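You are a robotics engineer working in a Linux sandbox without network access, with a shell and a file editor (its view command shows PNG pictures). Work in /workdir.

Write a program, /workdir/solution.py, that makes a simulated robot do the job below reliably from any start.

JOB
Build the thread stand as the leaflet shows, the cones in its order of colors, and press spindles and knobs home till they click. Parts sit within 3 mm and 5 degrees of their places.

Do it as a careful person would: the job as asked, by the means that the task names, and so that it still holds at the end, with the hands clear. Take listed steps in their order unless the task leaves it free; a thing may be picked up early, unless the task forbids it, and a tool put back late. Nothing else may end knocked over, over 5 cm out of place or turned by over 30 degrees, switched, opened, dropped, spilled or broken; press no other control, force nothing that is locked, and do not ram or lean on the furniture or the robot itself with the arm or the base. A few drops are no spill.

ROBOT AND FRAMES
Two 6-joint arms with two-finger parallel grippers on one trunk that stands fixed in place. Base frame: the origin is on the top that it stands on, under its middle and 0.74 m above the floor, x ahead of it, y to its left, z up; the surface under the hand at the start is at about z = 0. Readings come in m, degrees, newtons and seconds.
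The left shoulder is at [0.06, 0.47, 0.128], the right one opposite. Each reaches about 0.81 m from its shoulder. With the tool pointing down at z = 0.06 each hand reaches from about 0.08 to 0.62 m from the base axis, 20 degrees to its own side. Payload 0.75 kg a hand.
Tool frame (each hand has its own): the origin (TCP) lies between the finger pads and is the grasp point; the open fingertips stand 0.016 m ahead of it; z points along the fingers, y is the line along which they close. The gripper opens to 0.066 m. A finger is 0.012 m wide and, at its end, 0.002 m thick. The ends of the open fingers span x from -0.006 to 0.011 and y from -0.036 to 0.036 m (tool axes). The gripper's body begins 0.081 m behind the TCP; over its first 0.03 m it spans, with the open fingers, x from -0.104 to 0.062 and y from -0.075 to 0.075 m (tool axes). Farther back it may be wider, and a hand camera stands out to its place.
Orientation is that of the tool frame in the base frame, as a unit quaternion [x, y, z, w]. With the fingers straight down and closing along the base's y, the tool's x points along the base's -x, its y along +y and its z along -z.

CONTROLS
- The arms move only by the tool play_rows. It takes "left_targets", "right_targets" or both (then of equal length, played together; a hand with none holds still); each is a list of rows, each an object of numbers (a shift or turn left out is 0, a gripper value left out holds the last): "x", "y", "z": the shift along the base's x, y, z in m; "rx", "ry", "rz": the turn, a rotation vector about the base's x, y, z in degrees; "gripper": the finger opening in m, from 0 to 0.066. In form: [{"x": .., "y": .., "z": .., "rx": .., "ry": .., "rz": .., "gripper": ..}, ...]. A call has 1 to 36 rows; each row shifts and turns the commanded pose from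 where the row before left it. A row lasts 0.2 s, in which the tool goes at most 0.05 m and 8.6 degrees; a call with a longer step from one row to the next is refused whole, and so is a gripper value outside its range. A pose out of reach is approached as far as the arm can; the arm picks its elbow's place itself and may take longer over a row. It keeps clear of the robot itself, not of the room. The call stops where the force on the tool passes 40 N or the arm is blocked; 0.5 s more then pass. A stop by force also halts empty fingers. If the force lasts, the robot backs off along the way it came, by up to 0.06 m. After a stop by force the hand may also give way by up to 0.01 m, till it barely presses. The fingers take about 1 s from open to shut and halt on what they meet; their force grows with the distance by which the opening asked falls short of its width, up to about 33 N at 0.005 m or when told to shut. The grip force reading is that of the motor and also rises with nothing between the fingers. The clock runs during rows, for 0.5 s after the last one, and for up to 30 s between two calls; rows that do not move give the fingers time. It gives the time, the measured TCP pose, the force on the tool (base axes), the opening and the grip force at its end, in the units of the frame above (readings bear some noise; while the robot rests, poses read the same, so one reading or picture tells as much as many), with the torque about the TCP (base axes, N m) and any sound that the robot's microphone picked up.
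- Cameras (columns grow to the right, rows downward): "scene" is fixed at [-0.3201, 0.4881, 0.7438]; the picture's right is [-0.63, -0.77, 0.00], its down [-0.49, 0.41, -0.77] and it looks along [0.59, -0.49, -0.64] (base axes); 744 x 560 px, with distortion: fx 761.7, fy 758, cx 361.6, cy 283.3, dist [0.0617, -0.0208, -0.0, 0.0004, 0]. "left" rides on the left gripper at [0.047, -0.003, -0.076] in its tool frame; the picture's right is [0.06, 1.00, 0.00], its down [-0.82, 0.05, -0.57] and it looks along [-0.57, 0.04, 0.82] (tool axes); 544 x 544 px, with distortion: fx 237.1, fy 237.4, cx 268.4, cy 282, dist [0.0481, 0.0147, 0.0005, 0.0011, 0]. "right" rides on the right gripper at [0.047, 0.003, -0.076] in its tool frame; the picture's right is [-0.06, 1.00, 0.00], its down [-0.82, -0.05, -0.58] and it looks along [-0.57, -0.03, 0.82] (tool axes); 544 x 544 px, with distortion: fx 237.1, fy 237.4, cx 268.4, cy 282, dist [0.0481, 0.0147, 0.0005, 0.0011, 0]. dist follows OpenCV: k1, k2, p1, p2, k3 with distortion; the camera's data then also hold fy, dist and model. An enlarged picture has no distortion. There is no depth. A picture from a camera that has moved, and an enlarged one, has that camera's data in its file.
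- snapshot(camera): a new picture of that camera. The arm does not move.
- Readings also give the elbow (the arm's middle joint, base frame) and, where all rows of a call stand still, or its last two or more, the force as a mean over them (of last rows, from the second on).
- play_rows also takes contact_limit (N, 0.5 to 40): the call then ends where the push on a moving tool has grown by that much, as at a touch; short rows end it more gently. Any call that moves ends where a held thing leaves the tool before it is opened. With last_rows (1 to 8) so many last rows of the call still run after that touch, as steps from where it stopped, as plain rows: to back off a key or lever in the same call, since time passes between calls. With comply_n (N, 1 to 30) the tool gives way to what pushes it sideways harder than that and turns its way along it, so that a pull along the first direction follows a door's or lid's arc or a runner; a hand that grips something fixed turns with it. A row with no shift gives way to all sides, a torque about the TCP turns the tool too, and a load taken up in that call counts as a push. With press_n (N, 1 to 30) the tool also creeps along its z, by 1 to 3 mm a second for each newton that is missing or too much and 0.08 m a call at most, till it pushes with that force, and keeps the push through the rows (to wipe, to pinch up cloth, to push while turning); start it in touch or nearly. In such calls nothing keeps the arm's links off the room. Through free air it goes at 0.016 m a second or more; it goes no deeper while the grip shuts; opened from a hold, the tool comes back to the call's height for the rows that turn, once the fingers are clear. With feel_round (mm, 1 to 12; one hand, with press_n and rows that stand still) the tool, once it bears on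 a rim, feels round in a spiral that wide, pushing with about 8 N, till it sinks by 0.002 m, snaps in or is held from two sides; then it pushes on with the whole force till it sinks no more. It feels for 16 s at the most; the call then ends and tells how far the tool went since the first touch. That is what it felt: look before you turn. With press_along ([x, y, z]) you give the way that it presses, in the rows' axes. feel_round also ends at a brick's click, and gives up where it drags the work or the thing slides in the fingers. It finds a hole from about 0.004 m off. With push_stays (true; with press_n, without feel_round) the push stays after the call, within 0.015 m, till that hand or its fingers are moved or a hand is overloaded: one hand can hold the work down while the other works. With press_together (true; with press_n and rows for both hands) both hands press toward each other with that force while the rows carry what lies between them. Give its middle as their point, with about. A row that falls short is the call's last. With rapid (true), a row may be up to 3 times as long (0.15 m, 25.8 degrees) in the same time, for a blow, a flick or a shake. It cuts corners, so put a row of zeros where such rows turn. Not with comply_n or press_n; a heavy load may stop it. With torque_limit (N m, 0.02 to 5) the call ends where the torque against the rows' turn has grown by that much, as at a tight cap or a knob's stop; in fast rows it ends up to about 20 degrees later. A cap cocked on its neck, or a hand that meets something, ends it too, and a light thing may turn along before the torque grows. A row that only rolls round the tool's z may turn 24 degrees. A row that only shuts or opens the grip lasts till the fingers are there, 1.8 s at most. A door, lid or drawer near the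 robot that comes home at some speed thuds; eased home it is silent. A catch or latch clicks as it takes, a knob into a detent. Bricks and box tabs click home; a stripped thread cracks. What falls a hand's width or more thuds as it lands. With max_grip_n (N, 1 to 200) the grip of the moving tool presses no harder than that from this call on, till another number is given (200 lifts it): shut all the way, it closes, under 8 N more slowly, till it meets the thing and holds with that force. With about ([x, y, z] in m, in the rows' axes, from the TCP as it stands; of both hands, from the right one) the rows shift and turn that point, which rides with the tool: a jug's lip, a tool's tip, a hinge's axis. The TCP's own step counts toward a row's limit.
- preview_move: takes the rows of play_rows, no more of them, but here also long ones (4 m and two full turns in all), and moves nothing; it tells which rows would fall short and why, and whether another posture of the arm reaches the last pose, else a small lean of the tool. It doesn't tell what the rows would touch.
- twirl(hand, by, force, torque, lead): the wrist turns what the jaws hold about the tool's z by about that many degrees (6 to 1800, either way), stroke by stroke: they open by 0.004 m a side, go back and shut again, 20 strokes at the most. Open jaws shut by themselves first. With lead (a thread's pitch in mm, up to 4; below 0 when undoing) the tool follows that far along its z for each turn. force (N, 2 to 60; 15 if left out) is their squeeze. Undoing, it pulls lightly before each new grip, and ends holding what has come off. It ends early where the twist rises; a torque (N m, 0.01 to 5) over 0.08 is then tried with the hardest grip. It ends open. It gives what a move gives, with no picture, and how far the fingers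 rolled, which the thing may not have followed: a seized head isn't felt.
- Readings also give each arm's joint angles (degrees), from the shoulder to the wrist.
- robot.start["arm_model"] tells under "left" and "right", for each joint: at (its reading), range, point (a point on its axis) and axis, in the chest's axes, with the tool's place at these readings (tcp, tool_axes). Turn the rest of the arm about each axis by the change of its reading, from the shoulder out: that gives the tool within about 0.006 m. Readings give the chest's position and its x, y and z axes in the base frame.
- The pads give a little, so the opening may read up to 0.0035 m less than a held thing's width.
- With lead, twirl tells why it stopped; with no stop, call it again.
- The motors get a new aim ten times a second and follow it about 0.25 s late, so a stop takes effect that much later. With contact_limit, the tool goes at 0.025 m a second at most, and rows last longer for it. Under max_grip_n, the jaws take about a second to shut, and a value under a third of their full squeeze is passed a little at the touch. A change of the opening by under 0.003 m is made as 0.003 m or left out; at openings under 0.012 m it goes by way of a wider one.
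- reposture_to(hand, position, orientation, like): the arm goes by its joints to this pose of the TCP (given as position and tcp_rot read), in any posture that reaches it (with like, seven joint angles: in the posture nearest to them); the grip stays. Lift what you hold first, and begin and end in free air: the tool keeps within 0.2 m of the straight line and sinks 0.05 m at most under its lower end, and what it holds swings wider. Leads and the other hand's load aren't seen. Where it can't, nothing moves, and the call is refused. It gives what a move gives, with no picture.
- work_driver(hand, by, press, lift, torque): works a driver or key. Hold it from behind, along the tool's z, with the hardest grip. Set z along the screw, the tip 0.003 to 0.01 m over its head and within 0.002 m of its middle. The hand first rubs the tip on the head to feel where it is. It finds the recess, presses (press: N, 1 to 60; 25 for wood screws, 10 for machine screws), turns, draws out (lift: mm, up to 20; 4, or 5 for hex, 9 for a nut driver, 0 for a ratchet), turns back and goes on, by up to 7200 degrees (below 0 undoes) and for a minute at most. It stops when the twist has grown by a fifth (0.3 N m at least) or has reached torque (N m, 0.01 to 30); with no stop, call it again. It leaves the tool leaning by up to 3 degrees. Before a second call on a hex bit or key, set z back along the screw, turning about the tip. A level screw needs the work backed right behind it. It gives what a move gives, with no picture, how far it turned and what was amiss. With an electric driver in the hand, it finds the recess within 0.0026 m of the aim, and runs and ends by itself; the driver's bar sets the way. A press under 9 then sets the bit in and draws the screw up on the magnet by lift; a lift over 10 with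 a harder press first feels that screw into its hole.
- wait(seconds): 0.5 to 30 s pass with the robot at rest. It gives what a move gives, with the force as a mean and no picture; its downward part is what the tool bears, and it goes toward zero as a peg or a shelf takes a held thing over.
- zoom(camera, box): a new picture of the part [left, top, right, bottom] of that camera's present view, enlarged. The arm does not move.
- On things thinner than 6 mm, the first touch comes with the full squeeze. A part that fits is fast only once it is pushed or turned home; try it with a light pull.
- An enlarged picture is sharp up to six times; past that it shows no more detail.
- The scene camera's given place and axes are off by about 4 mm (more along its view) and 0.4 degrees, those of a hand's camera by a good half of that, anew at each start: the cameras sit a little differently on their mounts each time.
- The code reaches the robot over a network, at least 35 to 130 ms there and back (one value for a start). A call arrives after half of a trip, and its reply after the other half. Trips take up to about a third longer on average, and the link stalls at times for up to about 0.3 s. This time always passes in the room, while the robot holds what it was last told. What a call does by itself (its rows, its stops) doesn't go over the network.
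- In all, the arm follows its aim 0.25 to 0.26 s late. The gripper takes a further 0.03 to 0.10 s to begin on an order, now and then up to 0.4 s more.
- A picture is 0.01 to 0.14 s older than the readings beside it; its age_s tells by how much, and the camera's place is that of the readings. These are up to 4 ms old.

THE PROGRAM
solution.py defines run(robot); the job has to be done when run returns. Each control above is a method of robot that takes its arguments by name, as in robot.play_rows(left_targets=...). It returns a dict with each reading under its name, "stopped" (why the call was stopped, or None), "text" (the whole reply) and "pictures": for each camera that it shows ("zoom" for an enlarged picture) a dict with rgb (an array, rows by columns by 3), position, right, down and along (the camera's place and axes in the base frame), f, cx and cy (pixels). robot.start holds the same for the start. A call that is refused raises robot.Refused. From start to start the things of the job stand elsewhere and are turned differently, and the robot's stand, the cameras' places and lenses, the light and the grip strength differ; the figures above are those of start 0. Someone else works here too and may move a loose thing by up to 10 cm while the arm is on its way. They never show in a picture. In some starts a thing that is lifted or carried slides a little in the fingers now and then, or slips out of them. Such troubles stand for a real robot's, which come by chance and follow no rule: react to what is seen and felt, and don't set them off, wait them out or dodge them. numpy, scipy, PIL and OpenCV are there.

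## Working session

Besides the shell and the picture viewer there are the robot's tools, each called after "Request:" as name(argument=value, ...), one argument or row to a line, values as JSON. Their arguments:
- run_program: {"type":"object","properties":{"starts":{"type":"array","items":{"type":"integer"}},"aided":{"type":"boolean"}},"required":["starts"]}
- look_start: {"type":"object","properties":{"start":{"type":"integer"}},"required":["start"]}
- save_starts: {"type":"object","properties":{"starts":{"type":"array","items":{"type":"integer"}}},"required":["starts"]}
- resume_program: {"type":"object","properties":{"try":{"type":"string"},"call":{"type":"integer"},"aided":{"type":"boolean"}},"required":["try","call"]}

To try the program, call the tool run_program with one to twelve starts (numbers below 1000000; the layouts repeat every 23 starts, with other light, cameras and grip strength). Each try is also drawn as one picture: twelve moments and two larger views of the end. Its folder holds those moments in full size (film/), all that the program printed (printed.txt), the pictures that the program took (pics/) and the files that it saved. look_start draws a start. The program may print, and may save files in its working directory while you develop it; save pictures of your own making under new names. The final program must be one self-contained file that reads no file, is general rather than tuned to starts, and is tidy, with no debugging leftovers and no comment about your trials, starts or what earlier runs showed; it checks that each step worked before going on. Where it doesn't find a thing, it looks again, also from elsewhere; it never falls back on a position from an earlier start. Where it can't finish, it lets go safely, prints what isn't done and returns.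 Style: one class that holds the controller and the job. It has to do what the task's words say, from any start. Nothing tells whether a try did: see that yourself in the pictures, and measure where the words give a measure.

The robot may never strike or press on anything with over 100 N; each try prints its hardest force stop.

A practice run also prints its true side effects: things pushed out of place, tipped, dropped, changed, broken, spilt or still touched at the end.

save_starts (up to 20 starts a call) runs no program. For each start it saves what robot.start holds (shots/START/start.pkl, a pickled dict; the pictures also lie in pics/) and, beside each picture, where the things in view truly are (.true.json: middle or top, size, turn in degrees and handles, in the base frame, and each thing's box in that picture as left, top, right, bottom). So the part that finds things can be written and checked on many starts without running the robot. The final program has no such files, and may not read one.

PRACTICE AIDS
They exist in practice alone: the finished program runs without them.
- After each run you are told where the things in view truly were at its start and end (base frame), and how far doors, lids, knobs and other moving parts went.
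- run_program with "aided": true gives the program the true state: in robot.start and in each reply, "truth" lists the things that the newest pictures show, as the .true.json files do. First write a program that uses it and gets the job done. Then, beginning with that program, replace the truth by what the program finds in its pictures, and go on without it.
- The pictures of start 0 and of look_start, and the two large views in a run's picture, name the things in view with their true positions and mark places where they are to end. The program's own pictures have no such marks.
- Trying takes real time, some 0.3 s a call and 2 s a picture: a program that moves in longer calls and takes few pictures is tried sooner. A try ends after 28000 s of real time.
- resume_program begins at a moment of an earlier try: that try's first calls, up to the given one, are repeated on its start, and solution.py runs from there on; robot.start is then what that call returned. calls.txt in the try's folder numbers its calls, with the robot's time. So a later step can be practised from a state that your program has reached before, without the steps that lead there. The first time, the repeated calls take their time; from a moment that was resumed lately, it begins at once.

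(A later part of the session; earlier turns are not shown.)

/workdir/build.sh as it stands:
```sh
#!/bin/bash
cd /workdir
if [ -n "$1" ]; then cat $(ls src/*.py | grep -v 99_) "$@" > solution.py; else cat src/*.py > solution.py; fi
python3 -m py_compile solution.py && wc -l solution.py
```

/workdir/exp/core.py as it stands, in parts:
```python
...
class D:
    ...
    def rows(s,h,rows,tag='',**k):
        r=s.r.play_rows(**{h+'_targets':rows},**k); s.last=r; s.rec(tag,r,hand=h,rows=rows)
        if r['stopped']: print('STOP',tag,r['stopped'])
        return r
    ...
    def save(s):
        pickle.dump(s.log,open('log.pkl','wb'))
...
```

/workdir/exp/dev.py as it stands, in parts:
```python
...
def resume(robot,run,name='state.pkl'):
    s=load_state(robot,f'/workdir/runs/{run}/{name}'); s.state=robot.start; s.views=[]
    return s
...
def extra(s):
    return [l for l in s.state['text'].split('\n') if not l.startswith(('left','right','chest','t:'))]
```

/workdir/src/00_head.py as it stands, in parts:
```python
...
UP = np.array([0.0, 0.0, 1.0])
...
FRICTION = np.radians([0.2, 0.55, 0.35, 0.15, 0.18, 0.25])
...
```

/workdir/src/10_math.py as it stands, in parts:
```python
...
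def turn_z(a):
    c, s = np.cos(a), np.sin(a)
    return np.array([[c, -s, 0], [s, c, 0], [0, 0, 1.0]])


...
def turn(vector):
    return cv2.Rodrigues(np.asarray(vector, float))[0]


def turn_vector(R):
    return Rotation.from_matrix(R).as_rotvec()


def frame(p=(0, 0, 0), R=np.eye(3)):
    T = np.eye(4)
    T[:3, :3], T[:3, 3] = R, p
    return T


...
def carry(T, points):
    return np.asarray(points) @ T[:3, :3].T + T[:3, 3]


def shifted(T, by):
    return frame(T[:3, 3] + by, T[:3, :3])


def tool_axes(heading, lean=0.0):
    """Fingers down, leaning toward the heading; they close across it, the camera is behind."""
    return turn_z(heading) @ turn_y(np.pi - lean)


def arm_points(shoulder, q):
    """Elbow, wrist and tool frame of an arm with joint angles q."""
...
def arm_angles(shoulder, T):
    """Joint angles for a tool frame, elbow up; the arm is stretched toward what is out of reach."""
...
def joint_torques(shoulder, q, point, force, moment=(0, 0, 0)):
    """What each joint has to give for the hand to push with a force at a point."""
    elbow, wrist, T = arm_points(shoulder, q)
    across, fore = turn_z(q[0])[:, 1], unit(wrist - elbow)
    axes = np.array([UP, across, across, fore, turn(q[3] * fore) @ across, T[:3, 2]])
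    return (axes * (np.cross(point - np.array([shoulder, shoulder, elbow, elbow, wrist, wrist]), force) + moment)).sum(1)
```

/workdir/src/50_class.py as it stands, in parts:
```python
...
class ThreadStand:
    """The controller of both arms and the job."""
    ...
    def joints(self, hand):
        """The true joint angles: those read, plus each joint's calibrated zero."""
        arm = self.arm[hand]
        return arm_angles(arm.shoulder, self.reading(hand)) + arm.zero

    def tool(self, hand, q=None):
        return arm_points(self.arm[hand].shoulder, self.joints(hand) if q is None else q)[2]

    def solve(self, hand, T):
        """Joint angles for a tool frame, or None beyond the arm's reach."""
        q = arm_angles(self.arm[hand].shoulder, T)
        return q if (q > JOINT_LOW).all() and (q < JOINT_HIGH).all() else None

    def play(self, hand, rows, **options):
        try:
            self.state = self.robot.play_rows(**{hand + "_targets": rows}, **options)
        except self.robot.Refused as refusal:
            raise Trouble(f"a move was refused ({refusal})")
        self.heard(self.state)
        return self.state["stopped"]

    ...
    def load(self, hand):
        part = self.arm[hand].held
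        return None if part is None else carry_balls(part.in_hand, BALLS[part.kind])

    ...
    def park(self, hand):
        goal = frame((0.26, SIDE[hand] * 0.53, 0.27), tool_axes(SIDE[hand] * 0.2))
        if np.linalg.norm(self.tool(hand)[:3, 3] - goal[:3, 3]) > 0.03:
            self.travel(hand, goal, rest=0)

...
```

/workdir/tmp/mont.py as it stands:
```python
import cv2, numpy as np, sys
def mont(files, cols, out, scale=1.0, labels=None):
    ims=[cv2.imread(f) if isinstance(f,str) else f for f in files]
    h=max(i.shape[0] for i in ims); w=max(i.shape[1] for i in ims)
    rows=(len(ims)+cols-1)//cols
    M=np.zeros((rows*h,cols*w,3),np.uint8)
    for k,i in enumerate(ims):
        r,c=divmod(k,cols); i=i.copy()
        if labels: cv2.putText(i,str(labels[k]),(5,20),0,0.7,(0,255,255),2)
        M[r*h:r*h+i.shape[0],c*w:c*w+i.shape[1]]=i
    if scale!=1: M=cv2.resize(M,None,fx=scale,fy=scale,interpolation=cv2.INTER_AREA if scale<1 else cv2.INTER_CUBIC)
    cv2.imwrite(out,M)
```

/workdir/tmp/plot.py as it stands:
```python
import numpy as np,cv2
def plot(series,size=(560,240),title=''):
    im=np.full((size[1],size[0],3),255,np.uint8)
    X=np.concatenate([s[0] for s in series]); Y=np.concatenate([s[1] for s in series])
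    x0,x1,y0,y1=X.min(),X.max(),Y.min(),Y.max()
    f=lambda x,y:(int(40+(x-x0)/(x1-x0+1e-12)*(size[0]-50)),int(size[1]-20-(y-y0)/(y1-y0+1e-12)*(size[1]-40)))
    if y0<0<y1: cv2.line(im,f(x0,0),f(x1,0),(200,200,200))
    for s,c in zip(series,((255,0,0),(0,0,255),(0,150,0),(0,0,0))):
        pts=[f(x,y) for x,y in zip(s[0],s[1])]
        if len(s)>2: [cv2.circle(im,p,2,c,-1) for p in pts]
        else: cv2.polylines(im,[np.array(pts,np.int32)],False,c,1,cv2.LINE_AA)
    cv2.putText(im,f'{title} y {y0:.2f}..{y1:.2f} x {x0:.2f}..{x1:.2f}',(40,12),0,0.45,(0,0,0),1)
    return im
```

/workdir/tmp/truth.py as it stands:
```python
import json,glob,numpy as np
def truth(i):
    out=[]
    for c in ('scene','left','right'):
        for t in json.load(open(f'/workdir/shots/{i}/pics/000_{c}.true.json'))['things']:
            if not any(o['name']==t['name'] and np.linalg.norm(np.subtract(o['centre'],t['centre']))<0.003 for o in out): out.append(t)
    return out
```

View /workdir/tmp/m.png

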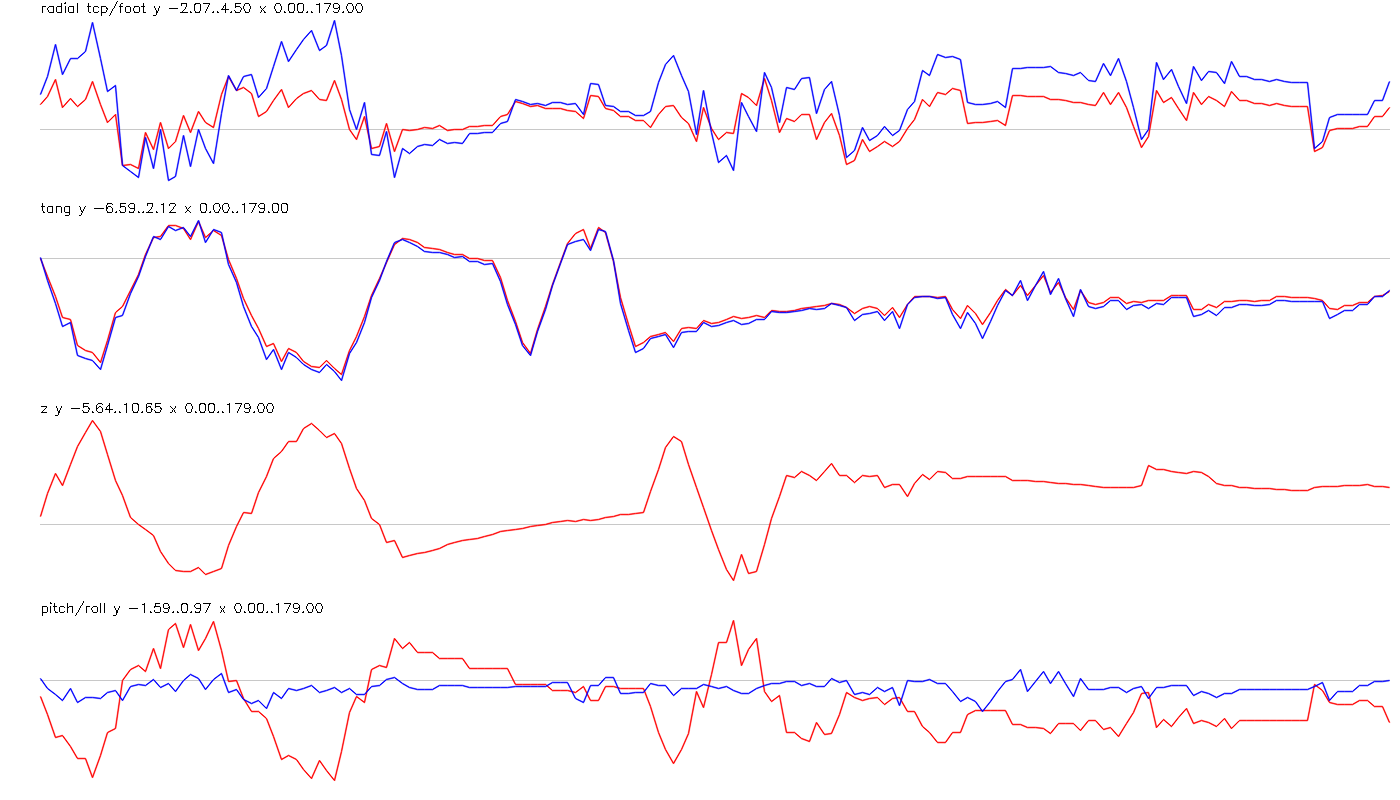

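Request:
resume_program(
  try="014_start0",
  call=112,
)

```text
start 0: the program ran to its end; ended at 274 s after 84 calls; force stops 0; side effects: ts spindle1 is still touched; picture: runs/018_start0/film.png
truly, at the start (base frame, m): thread stand base middle [0.269, 0.007, 0.011], turned -92.0 degrees; felt pad middle [0.379, -0.1, 0.005], turned 95.0 degrees; embroidery cone middle [0.373, 0.015, 0.035], turned 2.0 degrees; felt pad middle [0.424, -0.404, 0.005], turned -24.0 degrees; embroidery cone middle [0.104, 0.11, 0.035], turned 20.0 degrees; felt pad middle [0.418, -0.273, 0.005], turned 145.0 degrees; embroidery cone middle [0.393, -0.185, 0.035], turned -100.0 degrees; felt pad middle [0.02, -0.132, 0.005], turned 139.0 degrees; embroidery cone middle [0.255, -0.258, 0.035], turned 167.0 degrees; thread guide bar middle [0.449, 0.023, 0.017], turned -87.0 degrees; guide post middle [0.281, 0.314, 0.091], turned -117.0 degrees; guide post middle [0.241, 0.233, 0.091], turned -117.0 degrees; spindle middle [0.242, 0.334, 0.053], turned -117.0 degrees; spindle middle [0.222, 0.293, 0.053], turned -117.0 degrees; spindle middle [0.202, 0.253, 0.053], turned -117.0 degrees; spindle middle [0.261, 0.274, 0.053], turned -117.0 degrees
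truly, at the end (base frame, m): thread stand base middle [0.269, 0.007, 0.011], turned -92.0 degrees; felt pad middle [0.379, -0.1, 0.005], turned 95.0 degrees; embroidery cone middle [0.373, 0.015, 0.035], turned 2.0 degrees; felt pad middle [0.424, -0.404, 0.005], turned -24.0 degrees; embroidery cone middle [0.104, 0.11, 0.035], turned 20.0 degrees; felt pad middle [0.418, -0.273, 0.005], turned 145.0 degrees; embroidery cone middle [0.393, -0.185, 0.035], turned -100.0 degrees; felt pad middle [0.02, -0.132, 0.005], turned 139.0 degrees; embroidery cone middle [0.255, -0.258, 0.035], turned 167.0 degrees; thread guide bar middle [0.449, 0.023, 0.017], turned -87.0 degrees; guide post middle [0.281, 0.314, 0.091], turned -117.0 degrees; guide post middle [0.241, 0.234, 0.091], turned -117.0 degrees; spindle middle [0.242, 0.334, 0.053], turned -117.0 degrees; spindle middle [0.277, 0.037, 0.16], turned -149.0 degrees; spindle middle [0.201, 0.254, 0.053], turned -117.0 degrees; spindle middle [0.261, 0.274, 0.053], turned -117.0 degrees
plain 
 [[  2.    2.    1.    1.6   1.6   1.5   1.2   0.5   0.1  -0.1   0.7   0.9]
 [ -1.8  -1.8  -1.9  -1.7  -1.7  -1.5  -1.7  -1.4  -1.5  -1.4  -1.5  -1.5]
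 [121.7 114.1 109.9 107.  102.5  98.6  94.2  90.8  86.7  82.8  79.1  75.1]] [0.34 0.1  0.82]
contact 
 [[ -2.2  -1.5  -2.7  -1.7  -2.   -1.8  -1.9  -2.2  -1.9  -2.3  -2.2  -3.2]
 [ -0.6  -0.9  -0.6  -0.3  -0.4  -0.4  -0.4  -0.5  -0.3  -0.2  -0.3   0. ]
 [123.  119.4 114.5 113.3 107.9 103.8 100.2  95.1  92.1  87.6  83.8  79.9]] [0.47 0.14 0.77]
press 
 [[  0.6   0.4   0.8   0.2   0.3   0.7   0.1  -0.3  -0.3  -0.3  -0.5  -0. ]
 [  0.3   0.4   0.3   0.6   0.6   0.8   0.5   0.8   0.9   0.5   0.9   0.8]
 [116.8 114.5 112.1 109.9 107.6 105.5 103.7 101.6  99.2  97.5  95.5  93.4]] [0.24 0.16 0.16]
comply 
 [[ -1.3  -1.4  -1.9  -1.3  -2.1  -1.6  -1.5  -1.6  -2.3  -2.7  -2.3  -2.8]
 [  0.1   0.    0.1  -0.1   0.1  -0.1  -0.1   0.1  -0.1   0.   -0.   -0.2]
 [119.6 115.5 111.6 107.3 103.2  99.2  94.9  90.9  87.2  83.6  80.1  75.7]] [0.32 0.09 0.19]
long 
 [[ -1.2  -2.2  -2.2  -2.1  -2.7  -2.5  -2.6  -3.6  -2.9  -3.6  -3.5  -4. ]
 [ -0.9  -0.9  -0.7  -0.5  -0.6  -0.4  -0.3  -0.4  -0.2   0.   -0.    0.1]
 [126.1 121.8 117.7 113.9 108.8 105.7 101.6  97.7  93.7  89.5  86.3  81. ]] [0.37 0.09 0.46]
rapid 
 [[ -0.4  -1.2  -2.2  -0.8  -1.2  -0.8  -1.3  -1.4  -2.   -1.4  -1.3  -1.2]
 [ -0.6  -0.6  -0.3  -0.4  -0.2  -0.4  -0.2  -0.2  -0.1   0.   -0.2  -0.1]
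 [114.7 110.5 106.7 104.4  98.9  95.1  91.1  86.8  82.9  78.4  74.5  71.6]] [0.46 0.12 0.54]
```

```bash
cd /workdir && cat > exp/t7.py <<'E'
class Ctl:
    def __init__(c,s,h,alpha,common,hold):
        c.s,c.h=s,h; arm=s.arm[h]; c.aim=s.joints(h)+arm.lead; c.lead=np.array([-FRICTION,FRICTION]); c.alpha,c.common,c.hold=alpha,common,hold
    def drive(c,path,rest=0,learn=1,**opt):
        s,h=c.s,c.h; arm=s.arm[h]; before=s.joints(h); rows=[]
        T=s.tool(h,c.aim-arm.zero)
        for after in path:
            way=np.sign(after-before)*(np.abs(after-before)>np.radians(0.015))
            c.aim=after+c.lead.mean(0)+way*(c.lead[1]-c.lead[0])/2; before=after
            last,T=T,s.tool(h,c.aim-arm.zero)
            step = np.r_[T[:3, 3] - last[:3, 3], np.degrees(turn_vector(T[:3, :3] @ last[:3, :3].T))]
            n = int(np.ceil(max(np.linalg.norm(step[:3]) / 0.049, np.linalg.norm(step[3:]) / 8.4, 1e-6)))
            rows += [dict(zip(("x", "y", "z", "rx", "ry", "rz"), map(float, step / n)))] * n
        rows+=[{}]*rest
        while rows: s.play(h,rows[:36],**opt); rows=rows[36:]
        short=after-s.joints(h)
        share=np.array([np.where(way<0,1,np.where(way==0,0.5,c.common)),np.where(way>0,1,np.where(way==0,0.5,c.common))])
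        c.lead+=learn*c.alpha*share*short
        mid,half=c.lead.mean(0),np.clip((c.lead[1]-c.lead[0])/2,0.2*FRICTION,2.5*FRICTION)
        c.lead=np.array([mid-half,mid+half])
        return np.r_[way,c.aim-s.joints(h)]
    def steer(c,G,pt,**k):
        s,h=c.s,c.h; q=s.joints(h); want=s.solve(h,G)
        if c.hold:
            def f(x):
                T=s.tool(h,x); return np.r_[(carry(T,pt)-carry(G,pt))/0.0002,turn_vector(T[:3,:3]@G[:3,:3].T)/np.radians([0.3,0.3,1])]
            stay=np.array([abs(want[0]-q[0])<np.radians(c.hold),0,0,0,0,abs(want[5]-q[5])<np.radians(1.0)],bool)
            want[stay]=q[stay]
            for _ in range(2):
                r=f(want); J=np.stack([(f(want+1e-6*d)-r)/1e-6 for d in np.eye(6)[~stay]],1)
                want[~stay]-=np.linalg.lstsq(J,r,rcond=None)[0]
        return c.drive([want],**k)
def run(robot):
    s=resume(robot,'014_start0'); h='left'; arm=s.arm[h]; rng=np.random.default_rng(0)
    c=Ctl(s,h,0.5,0.5,0); log=[]
    for name,alpha,common,hold,opt in (('a',0.5,0.5,0,{}),('b',0.5,0.5,0.15,{}),('c',0.3,0.7,0.15,{}),('d',0.5,0.5,0.15,{'comply_n':30})):
      c.alpha,c.common,c.hold=alpha,common,hold; E=[]
      for k in range(10):
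        p,lean=[((0.25,0.15),0),((0.25,0.03),0),((0.25,-0.1),30),((0.25,-0.15),50),((0.2,0.12),0)][k%5]
        R=tool_axes(np.radians(-65+rng.normal()*15),np.radians(lean)); pt=R.T@(0,0,-0.09)
        G=frame((p[0]+rng.normal()*0.01,p[1],0.23),R)
        q=s.joints(h); mid=s.solve(h,shifted(G,(0,0,0.05)))
        n=int(np.abs(mid-q).max()/0.06)+2
        c.drive([q+(mid-q)*t for t in np.linspace(0,1,n+1)[1:]],learn=0.3)
        c.drive([s.solve(h,shifted(G,(0,0,z))) for z in (0.04,0.03,0.022)],learn=0.6)
        e=[]
        for z in (0.017,0.012,0.008,0.004,0.0,-0.004):
            log.append(c.steer(shifted(G,(0,0,z)),pt,**opt)); e.append(((carry(s.tool(h),pt)-carry(G,pt)-z*UP)@turn_z(s.joints(h)[0]))*1e3)
        E.append(e)
      E=np.array(E); print(name,'rms per step\n',np.sqrt((E**2).mean(0)).T,'max lat',np.linalg.norm(E[:,3:,:2],axis=2).max(1),np.degrees(c.lead))
    np.save('log.npy',log)
E
./build.sh exp/dev.py exp/t7.py
```

```text
815 solution.py
```

Request:
resume_program(
  try="014_start0",
  call=112,
)

```text
start 0: the program crashed; ended at 291 s after 96 calls; force stops 0; side effects: ts spindle1 is still touched; picture: runs/019_start0/film.png
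truly, at the start (base frame, m): thread stand base middle [0.269, 0.007, 0.011], turned -92.0 degrees; felt pad middle [0.379, -0.1, 0.005], turned 95.0 degrees; embroidery cone middle [0.373, 0.015, 0.035], turned 2.0 degrees; felt pad middle [0.424, -0.404, 0.005], turned -24.0 degrees; embroidery cone middle [0.104, 0.11, 0.035], turned 20.0 degrees; felt pad middle [0.418, -0.273, 0.005], turned 145.0 degrees; embroidery cone middle [0.393, -0.185, 0.035], turned -100.0 degrees; felt pad middle [0.02, -0.132, 0.005], turned 139.0 degrees; embroidery cone middle [0.255, -0.258, 0.035], turned 167.0 degrees; thread guide bar middle [0.449, 0.023, 0.017], turned -87.0 degrees; guide post middle [0.281, 0.314, 0.091], turned -117.0 degrees; guide post middle [0.241, 0.233, 0.091], turned -117.0 degrees; spindle middle [0.242, 0.334, 0.053], turned -117.0 degrees; spindle middle [0.222, 0.293, 0.053], turned -117.0 degrees; spindle middle [0.202, 0.253, 0.053], turned -117.0 degrees; spindle middle [0.261, 0.274, 0.053], turned -117.0 degrees
truly, at the end (base frame, m): thread stand base middle [0.269, 0.007, 0.011], turned -92.0 degrees; felt pad middle [0.379, -0.1, 0.005], turned 95.0 degrees; embroidery cone middle [0.373, 0.015, 0.035], turned 2.0 degrees; felt pad middle [0.424, -0.404, 0.005], turned -24.0 degrees; embroidery cone middle [0.104, 0.11, 0.035], turned 20.0 degrees; felt pad middle [0.418, -0.273, 0.005], turned 145.0 degrees; embroidery cone middle [0.393, -0.185, 0.035], turned -100.0 degrees; felt pad middle [0.02, -0.132, 0.005], turned 139.0 degrees; embroidery cone middle [0.255, -0.258, 0.035], turned 167.0 degrees; thread guide bar middle [0.449, 0.023, 0.017], turned -87.0 degrees; guide post middle [0.281, 0.314, 0.091], turned -117.0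 degrees; guide post middle [0.241, 0.234, 0.091], turned -117.0 degrees; spindle middle [0.242, 0.334, 0.053], turned -117.0 degrees; spindle middle [0.252, 0.039, 0.185], turned -164.0 degrees; spindle middle [0.201, 0.254, 0.053], turned -117.0 degrees; spindle middle [0.261, 0.274, 0.053], turned -117.0 degrees
a rms per step
 [[1.09 0.69 0.65 0.52 0.4  0.85]
 [1.99 1.27 0.83 0.85 1.43 1.04]
 [3.45 1.78 1.25 2.1  0.81 2.87]] max lat [1.47 1.53 1.14 1.8  3.16 0.9  1.08 1.68 2.3  1.21] [[-0.13 -1.37  1.29 -0.09 -0.63  0.01]
 [ 0.68  0.23  1.72  0.27 -0.27  0.37]]
Traceback (most recent call last):
  File "solution.py", line 807, in run
    n=int(np.abs(mid-q).max()/0.06)+2
                 ~~~^~
TypeError: unsupported operand type(s) for -: 'NoneType' and 'float'
```

```bash
cd /workdir && python3 - <<'E'
p='exp/t7.py'; s=open(p).read()
s=s.replace("((0.25,-0.1),30),((0.25,-0.15),50)","((0.25,-0.08),35),((0.25,-0.14),55)").replace("p[1],0.23),R)","p[1],0.2),R)")
s=s.replace("return np.r_[way,c.aim-s.joints(h)]","return np.r_[way,c.aim-s.joints(h),s.joints(h)]")
open(p,'w').write(s)
E
./build.sh exp/dev.py exp/t7.py
```

```text
815 solution.py
```

Request:
resume_program(
  try="014_start0",
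  call=112,
)

```text
start 0: the program ran to its end; ended at 556 s after 320 calls; force stops 0; side effects: ts spindle1 is still touched; picture: runs/020_start0/film.png
truly, at the start (base frame, m): thread stand base middle [0.269, 0.007, 0.011], turned -92.0 degrees; felt pad middle [0.379, -0.1, 0.005], turned 95.0 degrees; embroidery cone middle [0.373, 0.015, 0.035], turned 2.0 degrees; felt pad middle [0.424, -0.404, 0.005], turned -24.0 degrees; embroidery cone middle [0.104, 0.11, 0.035], turned 20.0 degrees; felt pad middle [0.418, -0.273, 0.005], turned 145.0 degrees; embroidery cone middle [0.393, -0.185, 0.035], turned -100.0 degrees; felt pad middle [0.02, -0.132, 0.005], turned 139.0 degrees; embroidery cone middle [0.255, -0.258, 0.035], turned 167.0 degrees; thread guide bar middle [0.449, 0.023, 0.017], turned -87.0 degrees; guide post middle [0.281, 0.314, 0.091], turned -117.0 degrees; guide post middle [0.241, 0.233, 0.091], turned -117.0 degrees; spindle middle [0.242, 0.334, 0.053], turned -117.0 degrees; spindle middle [0.222, 0.293, 0.053], turned -117.0 degrees; spindle middle [0.202, 0.253, 0.053], turned -117.0 degrees; spindle middle [0.261, 0.274, 0.053], turned -117.0 degrees
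truly, at the end (base frame, m): thread stand base middle [0.269, 0.007, 0.011], turned -92.0 degrees; felt pad middle [0.379, -0.1, 0.005], turned 95.0 degrees; embroidery cone middle [0.373, 0.015, 0.035], turned 2.0 degrees; felt pad middle [0.424, -0.404, 0.005], turned -24.0 degrees; embroidery cone middle [0.104, 0.11, 0.035], turned 20.0 degrees; felt pad middle [0.418, -0.273, 0.005], turned 145.0 degrees; embroidery cone middle [0.393, -0.185, 0.035], turned -100.0 degrees; felt pad middle [0.02, -0.132, 0.005], turned 139.0 degrees; embroidery cone middle [0.255, -0.258, 0.035], turned 167.0 degrees; thread guide bar middle [0.449, 0.023, 0.017], turned -87.0 degrees; guide post middle [0.281, 0.314, 0.091], turned -117.0 degrees; guide post middle [0.241, 0.234, 0.091], turned -117.0 degrees; spindle middle [0.242, 0.334, 0.053], turned -117.0 degrees; spindle middle [0.215, 0.131, 0.154], turned -164.0 degrees; spindle middle [0.201, 0.254, 0.053], turned -117.0 degrees; spindle middle [0.261, 0.274, 0.053], turned -117.0 degrees
a rms per step
 [[1.04 1.   0.65 0.59 0.72 0.29]
 [1.59 1.14 0.79 1.51 1.6  1.3 ]
 [3.31 2.23 1.47 1.88 0.98 0.44]] max lat [0.76 1.71 1.98 1.87 2.57 3.16 1.47 2.94 0.87 2.48] [[-0.21 -0.92  0.27 -0.19 -0.36 -0.36]
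 [ 0.61  0.96  1.    0.43  0.07  0.26]]
b rms per step
 [[1.04 0.57 0.67 0.64 0.6  0.71]
 [1.77 1.51 1.   1.25 1.16 0.91]
 [2.99 2.14 1.66 1.36 1.41 1.37]] max lat [1.47 1.51 3.22 1.35 1.25 1.17 2.65 1.38 1.56 2.26] [[-0.29 -0.88  0.5  -0.42 -0.7  -0.56]
 [ 0.66  0.81  1.34  0.19 -0.13  0.42]]
c rms per step
 [[1.09 1.2  0.68 0.69 0.77 0.89]
 [3.01 2.48 1.77 1.44 0.98 1.04]
 [3.69 3.32 2.48 1.34 3.29 1.8 ]] max lat [1.45 0.96 3.4  1.92 1.04 1.24 1.77 1.87 1.29 1.94] [[-0.47 -1.08  0.41 -0.   -0.7  -0.65]
 [ 0.53  0.72  1.29  0.75 -0.28  0.18]]
d rms per step
 [[1.   0.5  0.47 0.43 0.54 0.49]
 [2.62 1.48 1.13 1.04 1.   0.88]
 [3.37 2.79 1.42 1.42 0.69 1.46]] max lat [0.61 2.01 0.84 1.77 0.85 1.08 1.29 1.12 1.7  2.26] [[-0.55 -0.62 -0.14 -0.24 -0.07 -1.  ]
 [ 0.45  1.13  0.46  0.51  0.49 -0.26]]
```

```bash
cd /workdir && cat > tmp/a.py <<'E'
import numpy as np
np.set_printoptions(precision=2,suppress=True,linewidth=220)
L=np.load('runs/020_start0/log.npy').reshape(-1,6,18)
for k in list(range(0,10))+list(range(30,36)):
    l=L[k]; q=np.degrees(l[:,12:]); e=np.degrees(l[:,6:12])
    print(k,' | '.join(f"j{j} "+' '.join(f"{'-0+'[int(w)+1]}{x:5.2f}" for w,x in zip(l[:,j],e[:,j])) for j in (0,1,2,4)))
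    print('  ',' | '.join(f"dq {q[0,j]:6.0f} "+' '.join(f"{x:6.2f}" for x in np.diff(q[:,j])) for j in (0,1,2,4)))
E
python3 tmp/a.py
```

```text
0 j0 + 0.47 + 0.35 --0.19 --0.22 --0.30 --0.30 | j1 + 0.60 + 0.70 + 0.76 + 0.88 + 0.90 + 0.87 | j2 + 1.42 + 1.43 + 1.44 + 1.42 + 1.57 + 1.49 | j4 --0.58 --0.67 --0.79 --0.87 --1.02 --0.85
   dq    -60   0.19   0.04  -0.01   0.04  -0.06 | dq      2  -0.03   0.04  -0.00   0.13   0.15 | dq     89   1.15   0.83   0.79   0.57   0.85 | dq     89  -0.97  -0.72  -0.79  -0.70  -1.05
1 j0 + 0.45 + 0.55 + 0.61 + 0.70 + 0.72 + 0.56 | j1 --0.78 --1.05 --0.97 --1.10 --0.76 + 0.56 | j2 + 1.33 + 1.50 + 1.40 + 1.62 + 0.91 + 0.98 | j4 --0.30 --0.59 --0.31 --0.59 - 0.00 --0.09
   dq    -67  -0.03   0.02  -0.02   0.06   0.21 | dq     26   0.02  -0.38  -0.02  -0.52   0.13 | dq     56   0.96   1.09   0.69   1.71   0.50 | dq     98  -0.57  -1.16  -0.42  -1.50  -0.46
2 j0 --0.22 --0.29 --0.19 + 0.57 + 0.45 --0.23 | j1 --1.24 --1.19 0-0.36 + 0.49 + 0.39 0-0.26 | j2 + 0.85 + 0.76 + 0.23 + 0.37 + 0.65 + 0.33 | j4 --0.26 --0.02 - 0.54 - 0.39 --0.02 - 0.29
   dq    -70   0.01  -0.16   0.00   0.14  -0.11 | dq     22  -0.12  -0.04  -0.02   0.20  -0.09 | dq     68   0.90   1.16   0.26   0.32   1.08 | dq     55  -1.21  -1.21  -0.27  -0.25  -1.19
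3 j0 + 0.79 + 0.77 + 0.67 --0.09 0 0.32 + 0.70 | j1 --1.53 --1.52 --1.49 + 0.22 + 0.17 + 0.26 | j2 + 1.14 + 0.95 + 0.67 + 0.25 + 0.24 + 0.21 | j4 --0.40 --0.32 - 0.01 - 0.05 --0.13 - 0.07
   dq    -81   0.15   0.15  -0.05  -0.02   0.02 | dq     30  -0.07  -0.01  -0.02   0.22   0.03 | dq     64   1.26   0.93   0.90   0.32   0.43 | dq     44  -1.01  -0.93  -0.43  -0.23  -0.73
4 j0 --0.46 --0.40 --0.31 + 0.50 --0.45 --0.39 | j1 + 0.93 + 0.78 + 0.64 --0.40 + 1.03 + 0.83 | j2 + 1.19 + 1.44 + 1.53 + 1.47 + 1.06 + 1.37 | j4 --0.29 --0.41 --0.50 --0.54 --0.35 --0.61
   dq    -70  -0.21  -0.14   0.06   0.09  -0.11 | dq      2   0.48   0.25  -0.71   0.57   0.36 | dq     89   0.84   0.84   0.90   1.15   0.19 | dq     88  -0.87  -0.74  -0.80  -1.00  -0.43
5 j0 --0.57 --0.58 --0.58 --0.62 --0.61 --0.33 | j1 + 0.89 + 0.87 0 0.07 + 0.84 0 0.03 + 0.87 | j2 + 1.42 + 1.24 + 1.47 + 1.39 + 1.43 + 1.35 | j4 --0.60 --0.69 --0.78 --0.73 --0.87 --0.71
   dq    -59  -0.05  -0.03   0.03  -0.03  -0.29 | dq      3   0.05   0.02   0.08   0.05   0.02 | dq     89   1.12   0.40   0.86   0.65   0.78 | dq     88  -0.86  -0.70  -0.87  -0.62  -0.99
6 j0 --0.66 --0.71 --0.82 --0.90 --0.62 + 0.15 | j1 --1.38 --1.67 --1.52 --1.44 --1.42 --1.23 | j2 + 2.12 + 2.79 + 2.22 + 2.12 + 2.26 + 1.99 | j4 --1.08 --1.51 --1.14 --1.17 --1.26 --1.12
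   dq    -67  -0.03   0.05  -0.01  -0.36   0.28 | dq     25  -0.00  -0.48  -0.22  -0.07  -0.25 | dq     56   0.68   1.93   0.94   0.66   1.18 | dq     98  -0.67  -1.44  -0.73  -0.72  -0.98
7 j0 + 0.34 + 0.32 + 0.21 --0.67 + 0.00 --0.56 | j1 + 0.11 --1.63 --1.31 + 0.43 + 0.10 --1.40 | j2 - 0.48 + 1.43 + 1.05 + 0.63 0 0.71 + 0.77 | j4 --0.14 --0.56 --0.30 - 0.11 --0.25 - 0.10
   dq    -69   0.10   0.13  -0.12   0.28  -0.44 | dq     22  -0.00  -0.40   0.06   0.47  -0.19 | dq     69   0.87   0.98   0.87  -0.08   0.98 | dq     55  -0.19  -1.04  -1.04  -0.13  -1.11
8 j0 + 0.30 + 0.32 + 0.38 + 0.37 + 0.33 --0.40 | j1 + 0.07 + 0.10 + 0.07 + 0.20 + 0.13 + 0.15 | j2 + 0.55 + 0.54 + 0.53 + 0.24 + 0.44 + 0.29 | j4 - 0.22 - 0.60 - 0.41 - 0.54 - 0.44 - 0.61
   dq    -73   0.01  -0.03   0.04   0.06  -0.14 | dq     24   0.09   0.16  -0.01   0.29   0.15 | dq     75   0.62   0.50   0.80   0.15   0.68 | dq     26  -1.17  -0.31  -0.77  -0.50  -0.83
9 j0 + 0.61 + 0.60 + 0.54 --0.15 + 0.55 --0.15 | j1 + 0.67 + 0.79 + 0.90 + 0.99 + 1.00 + 0.99 | j2 + 1.38 + 1.23 + 1.09 + 1.00 + 0.91 + 1.02 | j4 --0.44 --0.45 --0.43 --0.25 --0.39 --0.37
   dq    -67   0.10   0.09  -0.23   0.25  -0.16 | dq      4   0.10   0.08   0.09   0.16   0.13 | dq     86   1.36   0.92   0.77   0.72   0.50 | dq     89  -1.20  -0.90  -0.99  -0.54  -0.81
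30 j0 0-0.01 0 0.06 0-0.02 0 0.01 0 0.05 0-0.02 | j1 + 0.77 --0.23 + 1.16 + 1.09 + 1.05 + 1.15 | j2 + 1.44 + 1.17 + 1.01 + 1.04 + 1.01 + 0.83 | j4 --0.81 --0.48 --0.51 --0.46 --0.54 --0.38
   dq    -61  -0.04   0.05   0.01  -0.03   0.04 | dq      1  -0.75   0.57   0.22   0.10  -0.04 | dq     90   1.21   0.76   0.53   0.67   0.81 | dq     88  -1.32  -0.57  -0.76  -0.62  -0.92
31 j0 + 1.14 + 1.15 + 1.20 + 1.02 0 0.53 0 0.53 | j1 --1.17 --0.88 --0.83 --0.89 --0.94 --0.78 | j2 + 1.38 + 1.05 + 0.98 + 1.30 + 1.17 + 0.85 | j4 --0.40 --0.16 --0.23 --0.41 --0.29 --0.20
   dq    -68   0.19   0.04   0.28   0.02   0.01 | dq     25  -0.69  -0.13  -0.00  -0.05  -0.25 | dq     57   1.70   0.92   0.52   1.15   1.19 | dq     98  -1.27  -0.64  -0.62  -1.01  -0.87
32 j0 0 0.53 0 0.55 0 0.53 0 0.52 0 0.50 0 0.59 | j1 0 0.11 + 0.84 + 0.52 --0.84 + 0.85 + 0.66 | j2 +-0.07 +-0.33 +-0.00 +-0.08 +-0.38 +-0.28 | j4 - 0.63 - 0.76 - 0.31 - 0.42 - 0.90 - 0.48
   dq    -74  -0.02   0.01   0.01   0.04  -0.07 | dq     22   0.16   0.35  -0.36  -0.05   0.32 | dq     69   0.82   0.07   0.79   0.96   0.43 | dq     55  -0.82  -0.09  -0.92  -1.19  -0.15
33 j0 0 0.56 0 0.61 0 0.51 0 0.61 0 0.57 0 0.54 | j1 --1.54 --1.73 --1.55 +-0.11 --1.68 + 0.17 | j2 + 0.93 + 0.66 + 0.36 + 0.61 + 0.57 + 0.04 | j4 --0.18 --0.05 - 0.17 --0.25 --0.10 - 0.13
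   dq    -81  -0.04   0.07  -0.05   0.01   0.03 | dq     33  -0.08  -0.07   0.30  -0.29   0.11 | dq     60   1.78   0.51   0.22   1.22   0.56 | dq     49  -1.18  -0.33  -0.11  -1.04  -0.35
34 j0 0 0.54 0 0.55 0 0.54 0 0.53 0 0.54 0 0.51 | j1 + 0.69 + 0.69 + 0.89 + 0.82 + 0.86 + 0.86 | j2 + 1.53 + 1.47 + 1.00 + 1.32 + 1.33 + 1.19 | j4 --0.56 --0.53 --0.07 --0.47 --0.50 --0.35
   dq    -71  -0.02   0.00   0.01  -0.00   0.03 | dq      1   0.25  -0.05   0.27   0.07   0.11 | dq     89   1.32   1.34   0.21   0.76   0.86 | dq     89  -1.19  -1.29  -0.17  -0.83  -0.97
35 j0 --0.27 --0.22 0 0.36 0 0.34 0 0.32 0 0.31 | j1 + 0.72 --0.35 + 1.19 + 1.14 + 0.91 --0.00 | j2 + 1.28 + 1.28 + 0.84 + 0.81 + 0.91 + 0.83 | j4 --0.57 --0.54 --0.04 - 0.03 --0.20 --0.16
   dq    -58  -0.15  -0.03  -0.01   0.01   0.02 | dq      3  -0.80   0.52   0.22   0.31  -0.81 | dq     88   0.93   1.17   0.52   0.46   0.76 | dq     89  -1.06  -1.29  -0.58  -0.36  -0.83
```

```bash
cd /workdir && cat > tmp/a.py <<'E'
exec(open('/workdir/tmp/off.py').read())
d=pickle.load(open('runs/014_start0/state.pkl','rb')); arm=d['arm']['left']; sh=arm.shoulder
L=np.load('runs/020_start0/log.npy'); way,e,q=L[:,:6],L[:,6:12],L[:,12:]-arm.zero
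dq=np.r_[np.zeros((1,6)),np.diff(q,axis=0)]; first=np.arange(len(L))%6==0
moved=(np.abs(dq)>np.radians(0.1))&(np.sign(dq)==way)&~first[:,None]
A=[arm_points(sh,a)[2] for a in q+e]
def res(x,full=False):
    aim=np.array([arm_angles(sh,frame(T[:3,3]+x[:3],T[:3,:3]@turn(x[3:6]))) for T in A])
    r=aim-q-way*x[6:12]
    return np.degrees(r) if full else np.degrees(r)[moved]
f=least_squares(res,np.zeros(12),x_scale=0.01); print(f.x[:3]*1e3,np.degrees(f.x[3:]))
r=res(f.x,True)
for j in range(6): print(j,moved[:,j].sum(),r[moved[:,j],j].mean(),r[moved[:,j],j].std())
r[~moved]=np.nan
import warnings; warnings.simplefilter('ignore')
print(np.nanmean(r.reshape(-1,6,6),1).T)
print(np.sqrt(np.nanmean(np.nanvar(r.reshape(-1,6,6),1,ddof=1),0)))
E
python3 tmp/a.py
```

```text
[ 1.31 -6.31 10.3 ] [ 0.32 -2.01  0.09  0.36  0.67 -0.78  0.11  0.4   0.24]
0 38 0.0649413833415718 0.10619430468189607
1 124 -0.1578585866841838 0.21295929019940346
2 191 -2.445773659224079e-12 0.45536120553813036
3 128 -0.09381595697766908 0.20431145866639813
4 193 -3.112306037529506e-13 0.30217446206916215
5 51 1.77494698677345e-09 0.21858486569182187
[[-0.12  0.    0.17  0.19  0.11  0.13  0.17 -0.08  0.01  0.02  0.03   nan  0.13 -0.03   nan  0.06 -0.     nan  0.06   nan -0.06 -0.01   nan   nan  0.11   nan   nan   nan   nan  0.07   nan  0.27
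    nan   nan   nan  0.08   nan   nan  0.1    nan]
 [-0.18 -0.15 -0.34 -0.13 -0.09   nan -0.26 -0.51 -0.32 -0.04 -0.16 -0.33 -0.29 -0.4  -0.39 -0.13 -0.48 -0.31 -0.43 -0.17  0.02 -0.04 -0.34 -0.42  0.1   0.08 -0.35 -0.07 -0.17 -0.13  0.15  0.01
  -0.02 -0.29 -0.19  0.13  0.13 -0.15  0.03  0.11]
 [ 0.65 -0.04 -0.06 -0.34  0.45  0.44  0.26  0.3  -0.12  0.2   0.44  0.19 -0.36 -0.09  0.4   0.6   0.39 -0.02  0.07  0.48  0.46 -0.41 -0.08 -0.37  0.13  0.27  0.16 -0.63 -0.18  0.36  0.12 -0.42
  -0.75 -0.52  0.39  0.08 -0.83 -0.67 -1.07 -0.37]
 [ 0.24 -0.12 -0.26  0.22  0.   -0.06 -0.09 -0.27 -0.41 -0.02 -0.15  0.11  0.02 -0.37 -0.08 -0.18 -0.04 -0.08 -0.15 -0.16 -0.04  0.15 -0.25 -0.07 -0.03  0.02  0.03 -0.23  0.26 -0.   -0.06 -0.08
  -0.1  -0.14 -0.09 -0.01 -0.07  0.06 -0.25 -0.16]
 [-0.48  0.1  -0.09 -0.06 -0.08 -0.25 -0.06 -0.27 -0.02 -0.06 -0.15  0.02  0.16  0.02 -0.1  -0.29 -0.04 -0.23 -0.3  -0.29 -0.29  0.35 -0.04  0.04  0.08 -0.11  0.05  0.3  -0.23 -0.26 -0.02  0.32
   0.27  0.12 -0.04  0.21  0.81  0.31  0.65  0.26]
 [  nan  0.04  0.27  0.03  0.06 -0.21  0.03 -0.06  0.03 -0.14   nan   nan -0.19  0.48  0.06   nan   nan   nan -0.21  0.26 -0.37   nan   nan  0.18   nan -0.17   nan -0.18   nan -0.39   nan  0.09
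    nan -0.01   nan  0.04   nan  0.32 -0.13 -0.29]]
[0.06 0.11 0.19 0.18 0.19 0.17]
```

```bash
cd /workdir && cat > exp/t8.py <<'E'
def run(robot):
    s=ThreadStand(robot); rng=np.random.default_rng(0); log=[]
    s.park('right'); h='left'; arm=s.arm[h]
    aim=s.joints(h)
    def go(path):
        nonlocal aim
        rows=[]; T=s.tool(h,aim)
        for aim in path:
            last,T=T,s.tool(h,aim)
            step = np.r_[T[:3, 3] - last[:3, 3], np.degrees(turn_vector(T[:3, :3] @ last[:3, :3].T))]
            n = int(np.ceil(max(np.linalg.norm(step[:3]) / 0.049, np.linalg.norm(step[3:]) / 8.4, 1e-6)))
            rows += [dict(zip(("x", "y", "z", "rx", "ry", "rz"), map(float, step / n)))] * n
        while rows:
            s.play(h,rows[:36]); rows=rows[36:]
            if extra(s) or s.state['stopped']: print(len(log),extra(s))
    while len(log)<160:
        q=s.solve(h,frame(rng.uniform((0.15,-0.1,0.23),(0.38,0.33,0.3)),tool_axes(rng.uniform(-1.5,0.3),rng.uniform(0,0.9))))
        if q is None or q[2]<0.8 or q[4]<0.4 or q[4]>1.95: continue
        way=rng.choice([-1,1],6); a=q-way*np.radians(3)
        n=int(np.abs(a-aim).max()/0.08)+2
        go([aim+(a-aim)*t for t in np.linspace(0,1,n+1)[1:]]+[q-way*np.radians(x) for x in (3,2,1.2,0.6)])
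        log.append(np.r_[way,aim-s.joints(h),s.joints(h)])
        go([q]); log.append(np.r_[way,aim-s.joints(h),s.joints(h)])
    np.save('log.npy',log)
E
./build.sh exp/dev.py exp/t8.py
```

```text
788 solution.py
```

Request:
run_program(
  starts=[0,6],
)

```text
start 0: the program ran to its end; ended at 393 s after 161 calls; force stops 0; side effects: none; picture: runs/021_start0/film.png
truly, at the start (base frame, m): thread stand base middle [0.269, 0.007, 0.011], turned -92.0 degrees; felt pad middle [0.379, -0.1, 0.005], turned 95.0 degrees; embroidery cone middle [0.373, 0.015, 0.035], turned 2.0 degrees; felt pad middle [0.424, -0.404, 0.005], turned -24.0 degrees; embroidery cone middle [0.104, 0.11, 0.035], turned 20.0 degrees; felt pad middle [0.418, -0.273, 0.005], turned 145.0 degrees; embroidery cone middle [0.393, -0.185, 0.035], turned -100.0 degrees; felt pad middle [0.02, -0.132, 0.005], turned 139.0 degrees; embroidery cone middle [0.255, -0.258, 0.035], turned 167.0 degrees; thread guide bar middle [0.449, 0.023, 0.017], turned -87.0 degrees; guide post middle [0.281, 0.314, 0.091], turned -117.0 degrees; guide post middle [0.241, 0.233, 0.091], turned -117.0 degrees; spindle middle [0.242, 0.334, 0.053], turned -117.0 degrees; spindle middle [0.222, 0.293, 0.053], turned -117.0 degrees; spindle middle [0.202, 0.253, 0.053], turned -117.0 degrees; spindle middle [0.261, 0.274, 0.053], turned -117.0 degrees
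truly, at the end (base frame, m): thread stand base middle [0.269, 0.007, 0.011], turned -92.0 degrees; felt pad middle [0.379, -0.1, 0.005], turned 95.0 degrees; embroidery cone middle [0.373, 0.015, 0.035], turned 2.0 degrees; felt pad middle [0.424, -0.404, 0.005], turned -24.0 degrees; embroidery cone middle [0.104, 0.11, 0.035], turned 20.0 degrees; felt pad middle [0.418, -0.273, 0.005], turned 145.0 degrees; embroidery cone middle [0.393, -0.185, 0.035], turned -100.0 degrees; felt pad middle [0.02, -0.132, 0.005], turned 139.0 degrees; embroidery cone middle [0.255, -0.258, 0.035], turned 167.0 degrees; thread guide bar middle [0.449, 0.023, 0.017], turned -87.0 degrees; guide post middle [0.281, 0.314, 0.091], turned -117.0 degrees; guide post middle [0.241, 0.233, 0.091], turned -117.0 degrees; spindle middle [0.242, 0.334, 0.053], turned -117.0 degrees; spindle middle [0.222, 0.293, 0.053], turned -117.0 degrees; spindle middle [0.202, 0.253, 0.053], turned -117.0 degrees; spindle middle [0.261, 0.274, 0.053], turned -117.0 degrees

start 6: the program ran to its end; ended at 390 s after 161 calls; force stops 0; side effects: none; picture: runs/021_start6/film.png
truly, at the start (base frame, m): thread stand base middle [0.249, 0.077, 0.011], turned 101.0 degrees; felt pad middle [0.501, -0.204, 0.005], turned -115.0 degrees; embroidery cone middle [0.271, -0.345, 0.035], turned 35.0 degrees; felt pad middle [0.36, -0.181, 0.005], turned -172.0 degrees; embroidery cone middle [0.366, 0.324, 0.035], turned 143.0 degrees; felt pad middle [0.102, -0.211, 0.005], turned 19.0 degrees; embroidery cone middle [0.18, -0.229, 0.035], turned 100.0 degrees; embroidery cone middle [0.36, 0.184, 0.035], turned 2.0 degrees; thread guide bar middle [0.415, 0.05, 0.017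], turned -90.0 degrees; guide post middle [0.114, 0.306, 0.091], turned -89.0 degrees; guide post middle [0.115, 0.216, 0.091], turned -89.0 degrees; spindle middle [0.07, 0.305, 0.053], turned -89.0 degrees; spindle middle [0.07, 0.26, 0.053], turned -89.0 degrees; spindle middle [0.071, 0.215, 0.053], turned -89.0 degrees; spindle middle [0.114, 0.261, 0.053], turned -89.0 degrees; post knob middle [0.353, -0.125, 0.01], turned 111.0 degrees
truly, at the end (base frame, m): thread stand base middle [0.249, 0.077, 0.011], turned 101.0 degrees; felt pad middle [0.501, -0.204, 0.005], turned -115.0 degrees; embroidery cone middle [0.271, -0.345, 0.035], turned 35.0 degrees; felt pad middle [0.36, -0.181, 0.005], turned -172.0 degrees; embroidery cone middle [0.366, 0.324, 0.035], turned 143.0 degrees; felt pad middle [0.102, -0.211, 0.005], turned 19.0 degrees; felt pad middle [0.167, -0.352, 0.005], turned -96.0 degrees; embroidery cone middle [0.36, 0.184, 0.035], turned 2.0 degrees; thread guide bar middle [0.415, 0.05, 0.017], turned -90.0 degrees; guide post middle [0.114, 0.306, 0.091], turned -89.0 degrees; guide post middle [0.115, 0.216, 0.091], turned -89.0 degrees; spindle middle [0.07, 0.305, 0.053], turned -89.0 degrees; spindle middle [0.07, 0.26, 0.053], turned -89.0 degrees; spindle middle [0.071, 0.215, 0.053], turned -89.0 degrees; spindle middle [0.114, 0.261, 0.053], turned -89.0 degrees; post knob middle [0.353, -0.125, 0.01], turned 111.0 degrees
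```

```bash
cd /workdir && cat > tmp/a.py <<'E'
exec(open('/workdir/tmp/off.py').read())
from plot import plot
sh=np.array([0.06,0.47,0.128]); ims=[]
for st in (0,6):
  L=np.load(f'runs/021_start{st}/log.npy'); way,e,q=L[:,:6],L[:,6:12],L[:,12:]
  A=[arm_points(sh,a)[2] for a in q+e]
  G=np.array([joint_torques(sh,a,arm_points(sh,a)[2][:3,3],(0,0,-1.)) for a in q])
  def res(x):
    aim=np.array([arm_angles(sh,frame(T[:3,3]+x[:3],T[:3,:3]@turn(x[3:6]))) for T in A])
    return np.degrees(aim-q-way*x[6:12]-(G*x[12:] if len(x)>12 else 0))
  for n in (12,18):
    f=least_squares(lambda x:np.r_[res(x).ravel(),x*0.1],np.zeros(n),x_scale=0.01); r=res(f.x)
    print(st,f.x[:3]*1e3,np.degrees(f.x[3:]),'\n   std',r.std(0),'pair',(r[::2]-r[1::2]).std(0)/1.41,'2nd-1st',((r[1::2]-r[::2])*way[::2]).mean(0))
  print(np.corrcoef(r.T)[1:5,1:5])
  n=np.arange(len(r))
  ims.append(np.vstack([plot([(n,r[:,j])],(750,150),f'j{j}') for j in range(6)]))
cv2.imwrite('tmp/m.png',np.hstack(ims)[:,:,::-1])
E
python3 tmp/a.py
```

```text
0 [-0.01 -0.35  4.23] [ 0.58 -0.52  0.08  0.36  0.55  0.39  0.16  0.09  0.34] 
   std [0.26 0.36 0.29 0.29 0.26 0.31] pair [0.11 0.12 0.15 0.17 0.16 0.19] 2nd-1st [-0.   -0.03 -0.04 -0.   -0.03 -0.03]
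0 [-0.48  0.5   7.83] [ 0.7  -0.87 -0.02  0.38  0.52  0.44  0.18  0.15  0.34 -0.   -2.   -1.59 -2.31 -0.92  0.  ] 
   std [0.19 0.26 0.25 0.22 0.21 0.28] pair [0.11 0.12 0.16 0.17 0.16 0.19] 2nd-1st [-0.   -0.04 -0.04 -0.01 -0.03 -0.03]
[[ 1.   -0.4  -0.    0.41]
 [-0.4   1.    0.13 -0.82]
 [-0.    0.13  1.   -0.07]
 [ 0.41 -0.82 -0.07  1.  ]]
6 [ 0.1  -0.43  0.35] [ 0.19 -0.57 -0.02  0.26  0.55  0.36  0.15  0.09  0.3 ] 
   std [0.29 0.42 0.35 0.28 0.27 0.36] pair [0.16 0.15 0.2  0.18 0.19 0.24] 2nd-1st [-0.01  0.01 -0.   -0.04  0.04 -0.01]
6 [-0.38  0.45  4.17] [ 0.31 -0.93 -0.12  0.27  0.52  0.42  0.18  0.15  0.31  0.   -2.09 -1.68 -2.34 -0.68  0.  ] 
   std [0.22 0.31 0.32 0.2  0.24 0.31] pair [0.16 0.14 0.2  0.18 0.19 0.24] 2nd-1st [-0.01  0.01  0.   -0.05  0.04 -0.01]
[[ 1.   -0.58  0.09  0.43]
 [-0.58  1.    0.01 -0.77]
 [ 0.09  0.01  1.    0.03]
 [ 0.43 -0.77  0.03  1.  ]]
```

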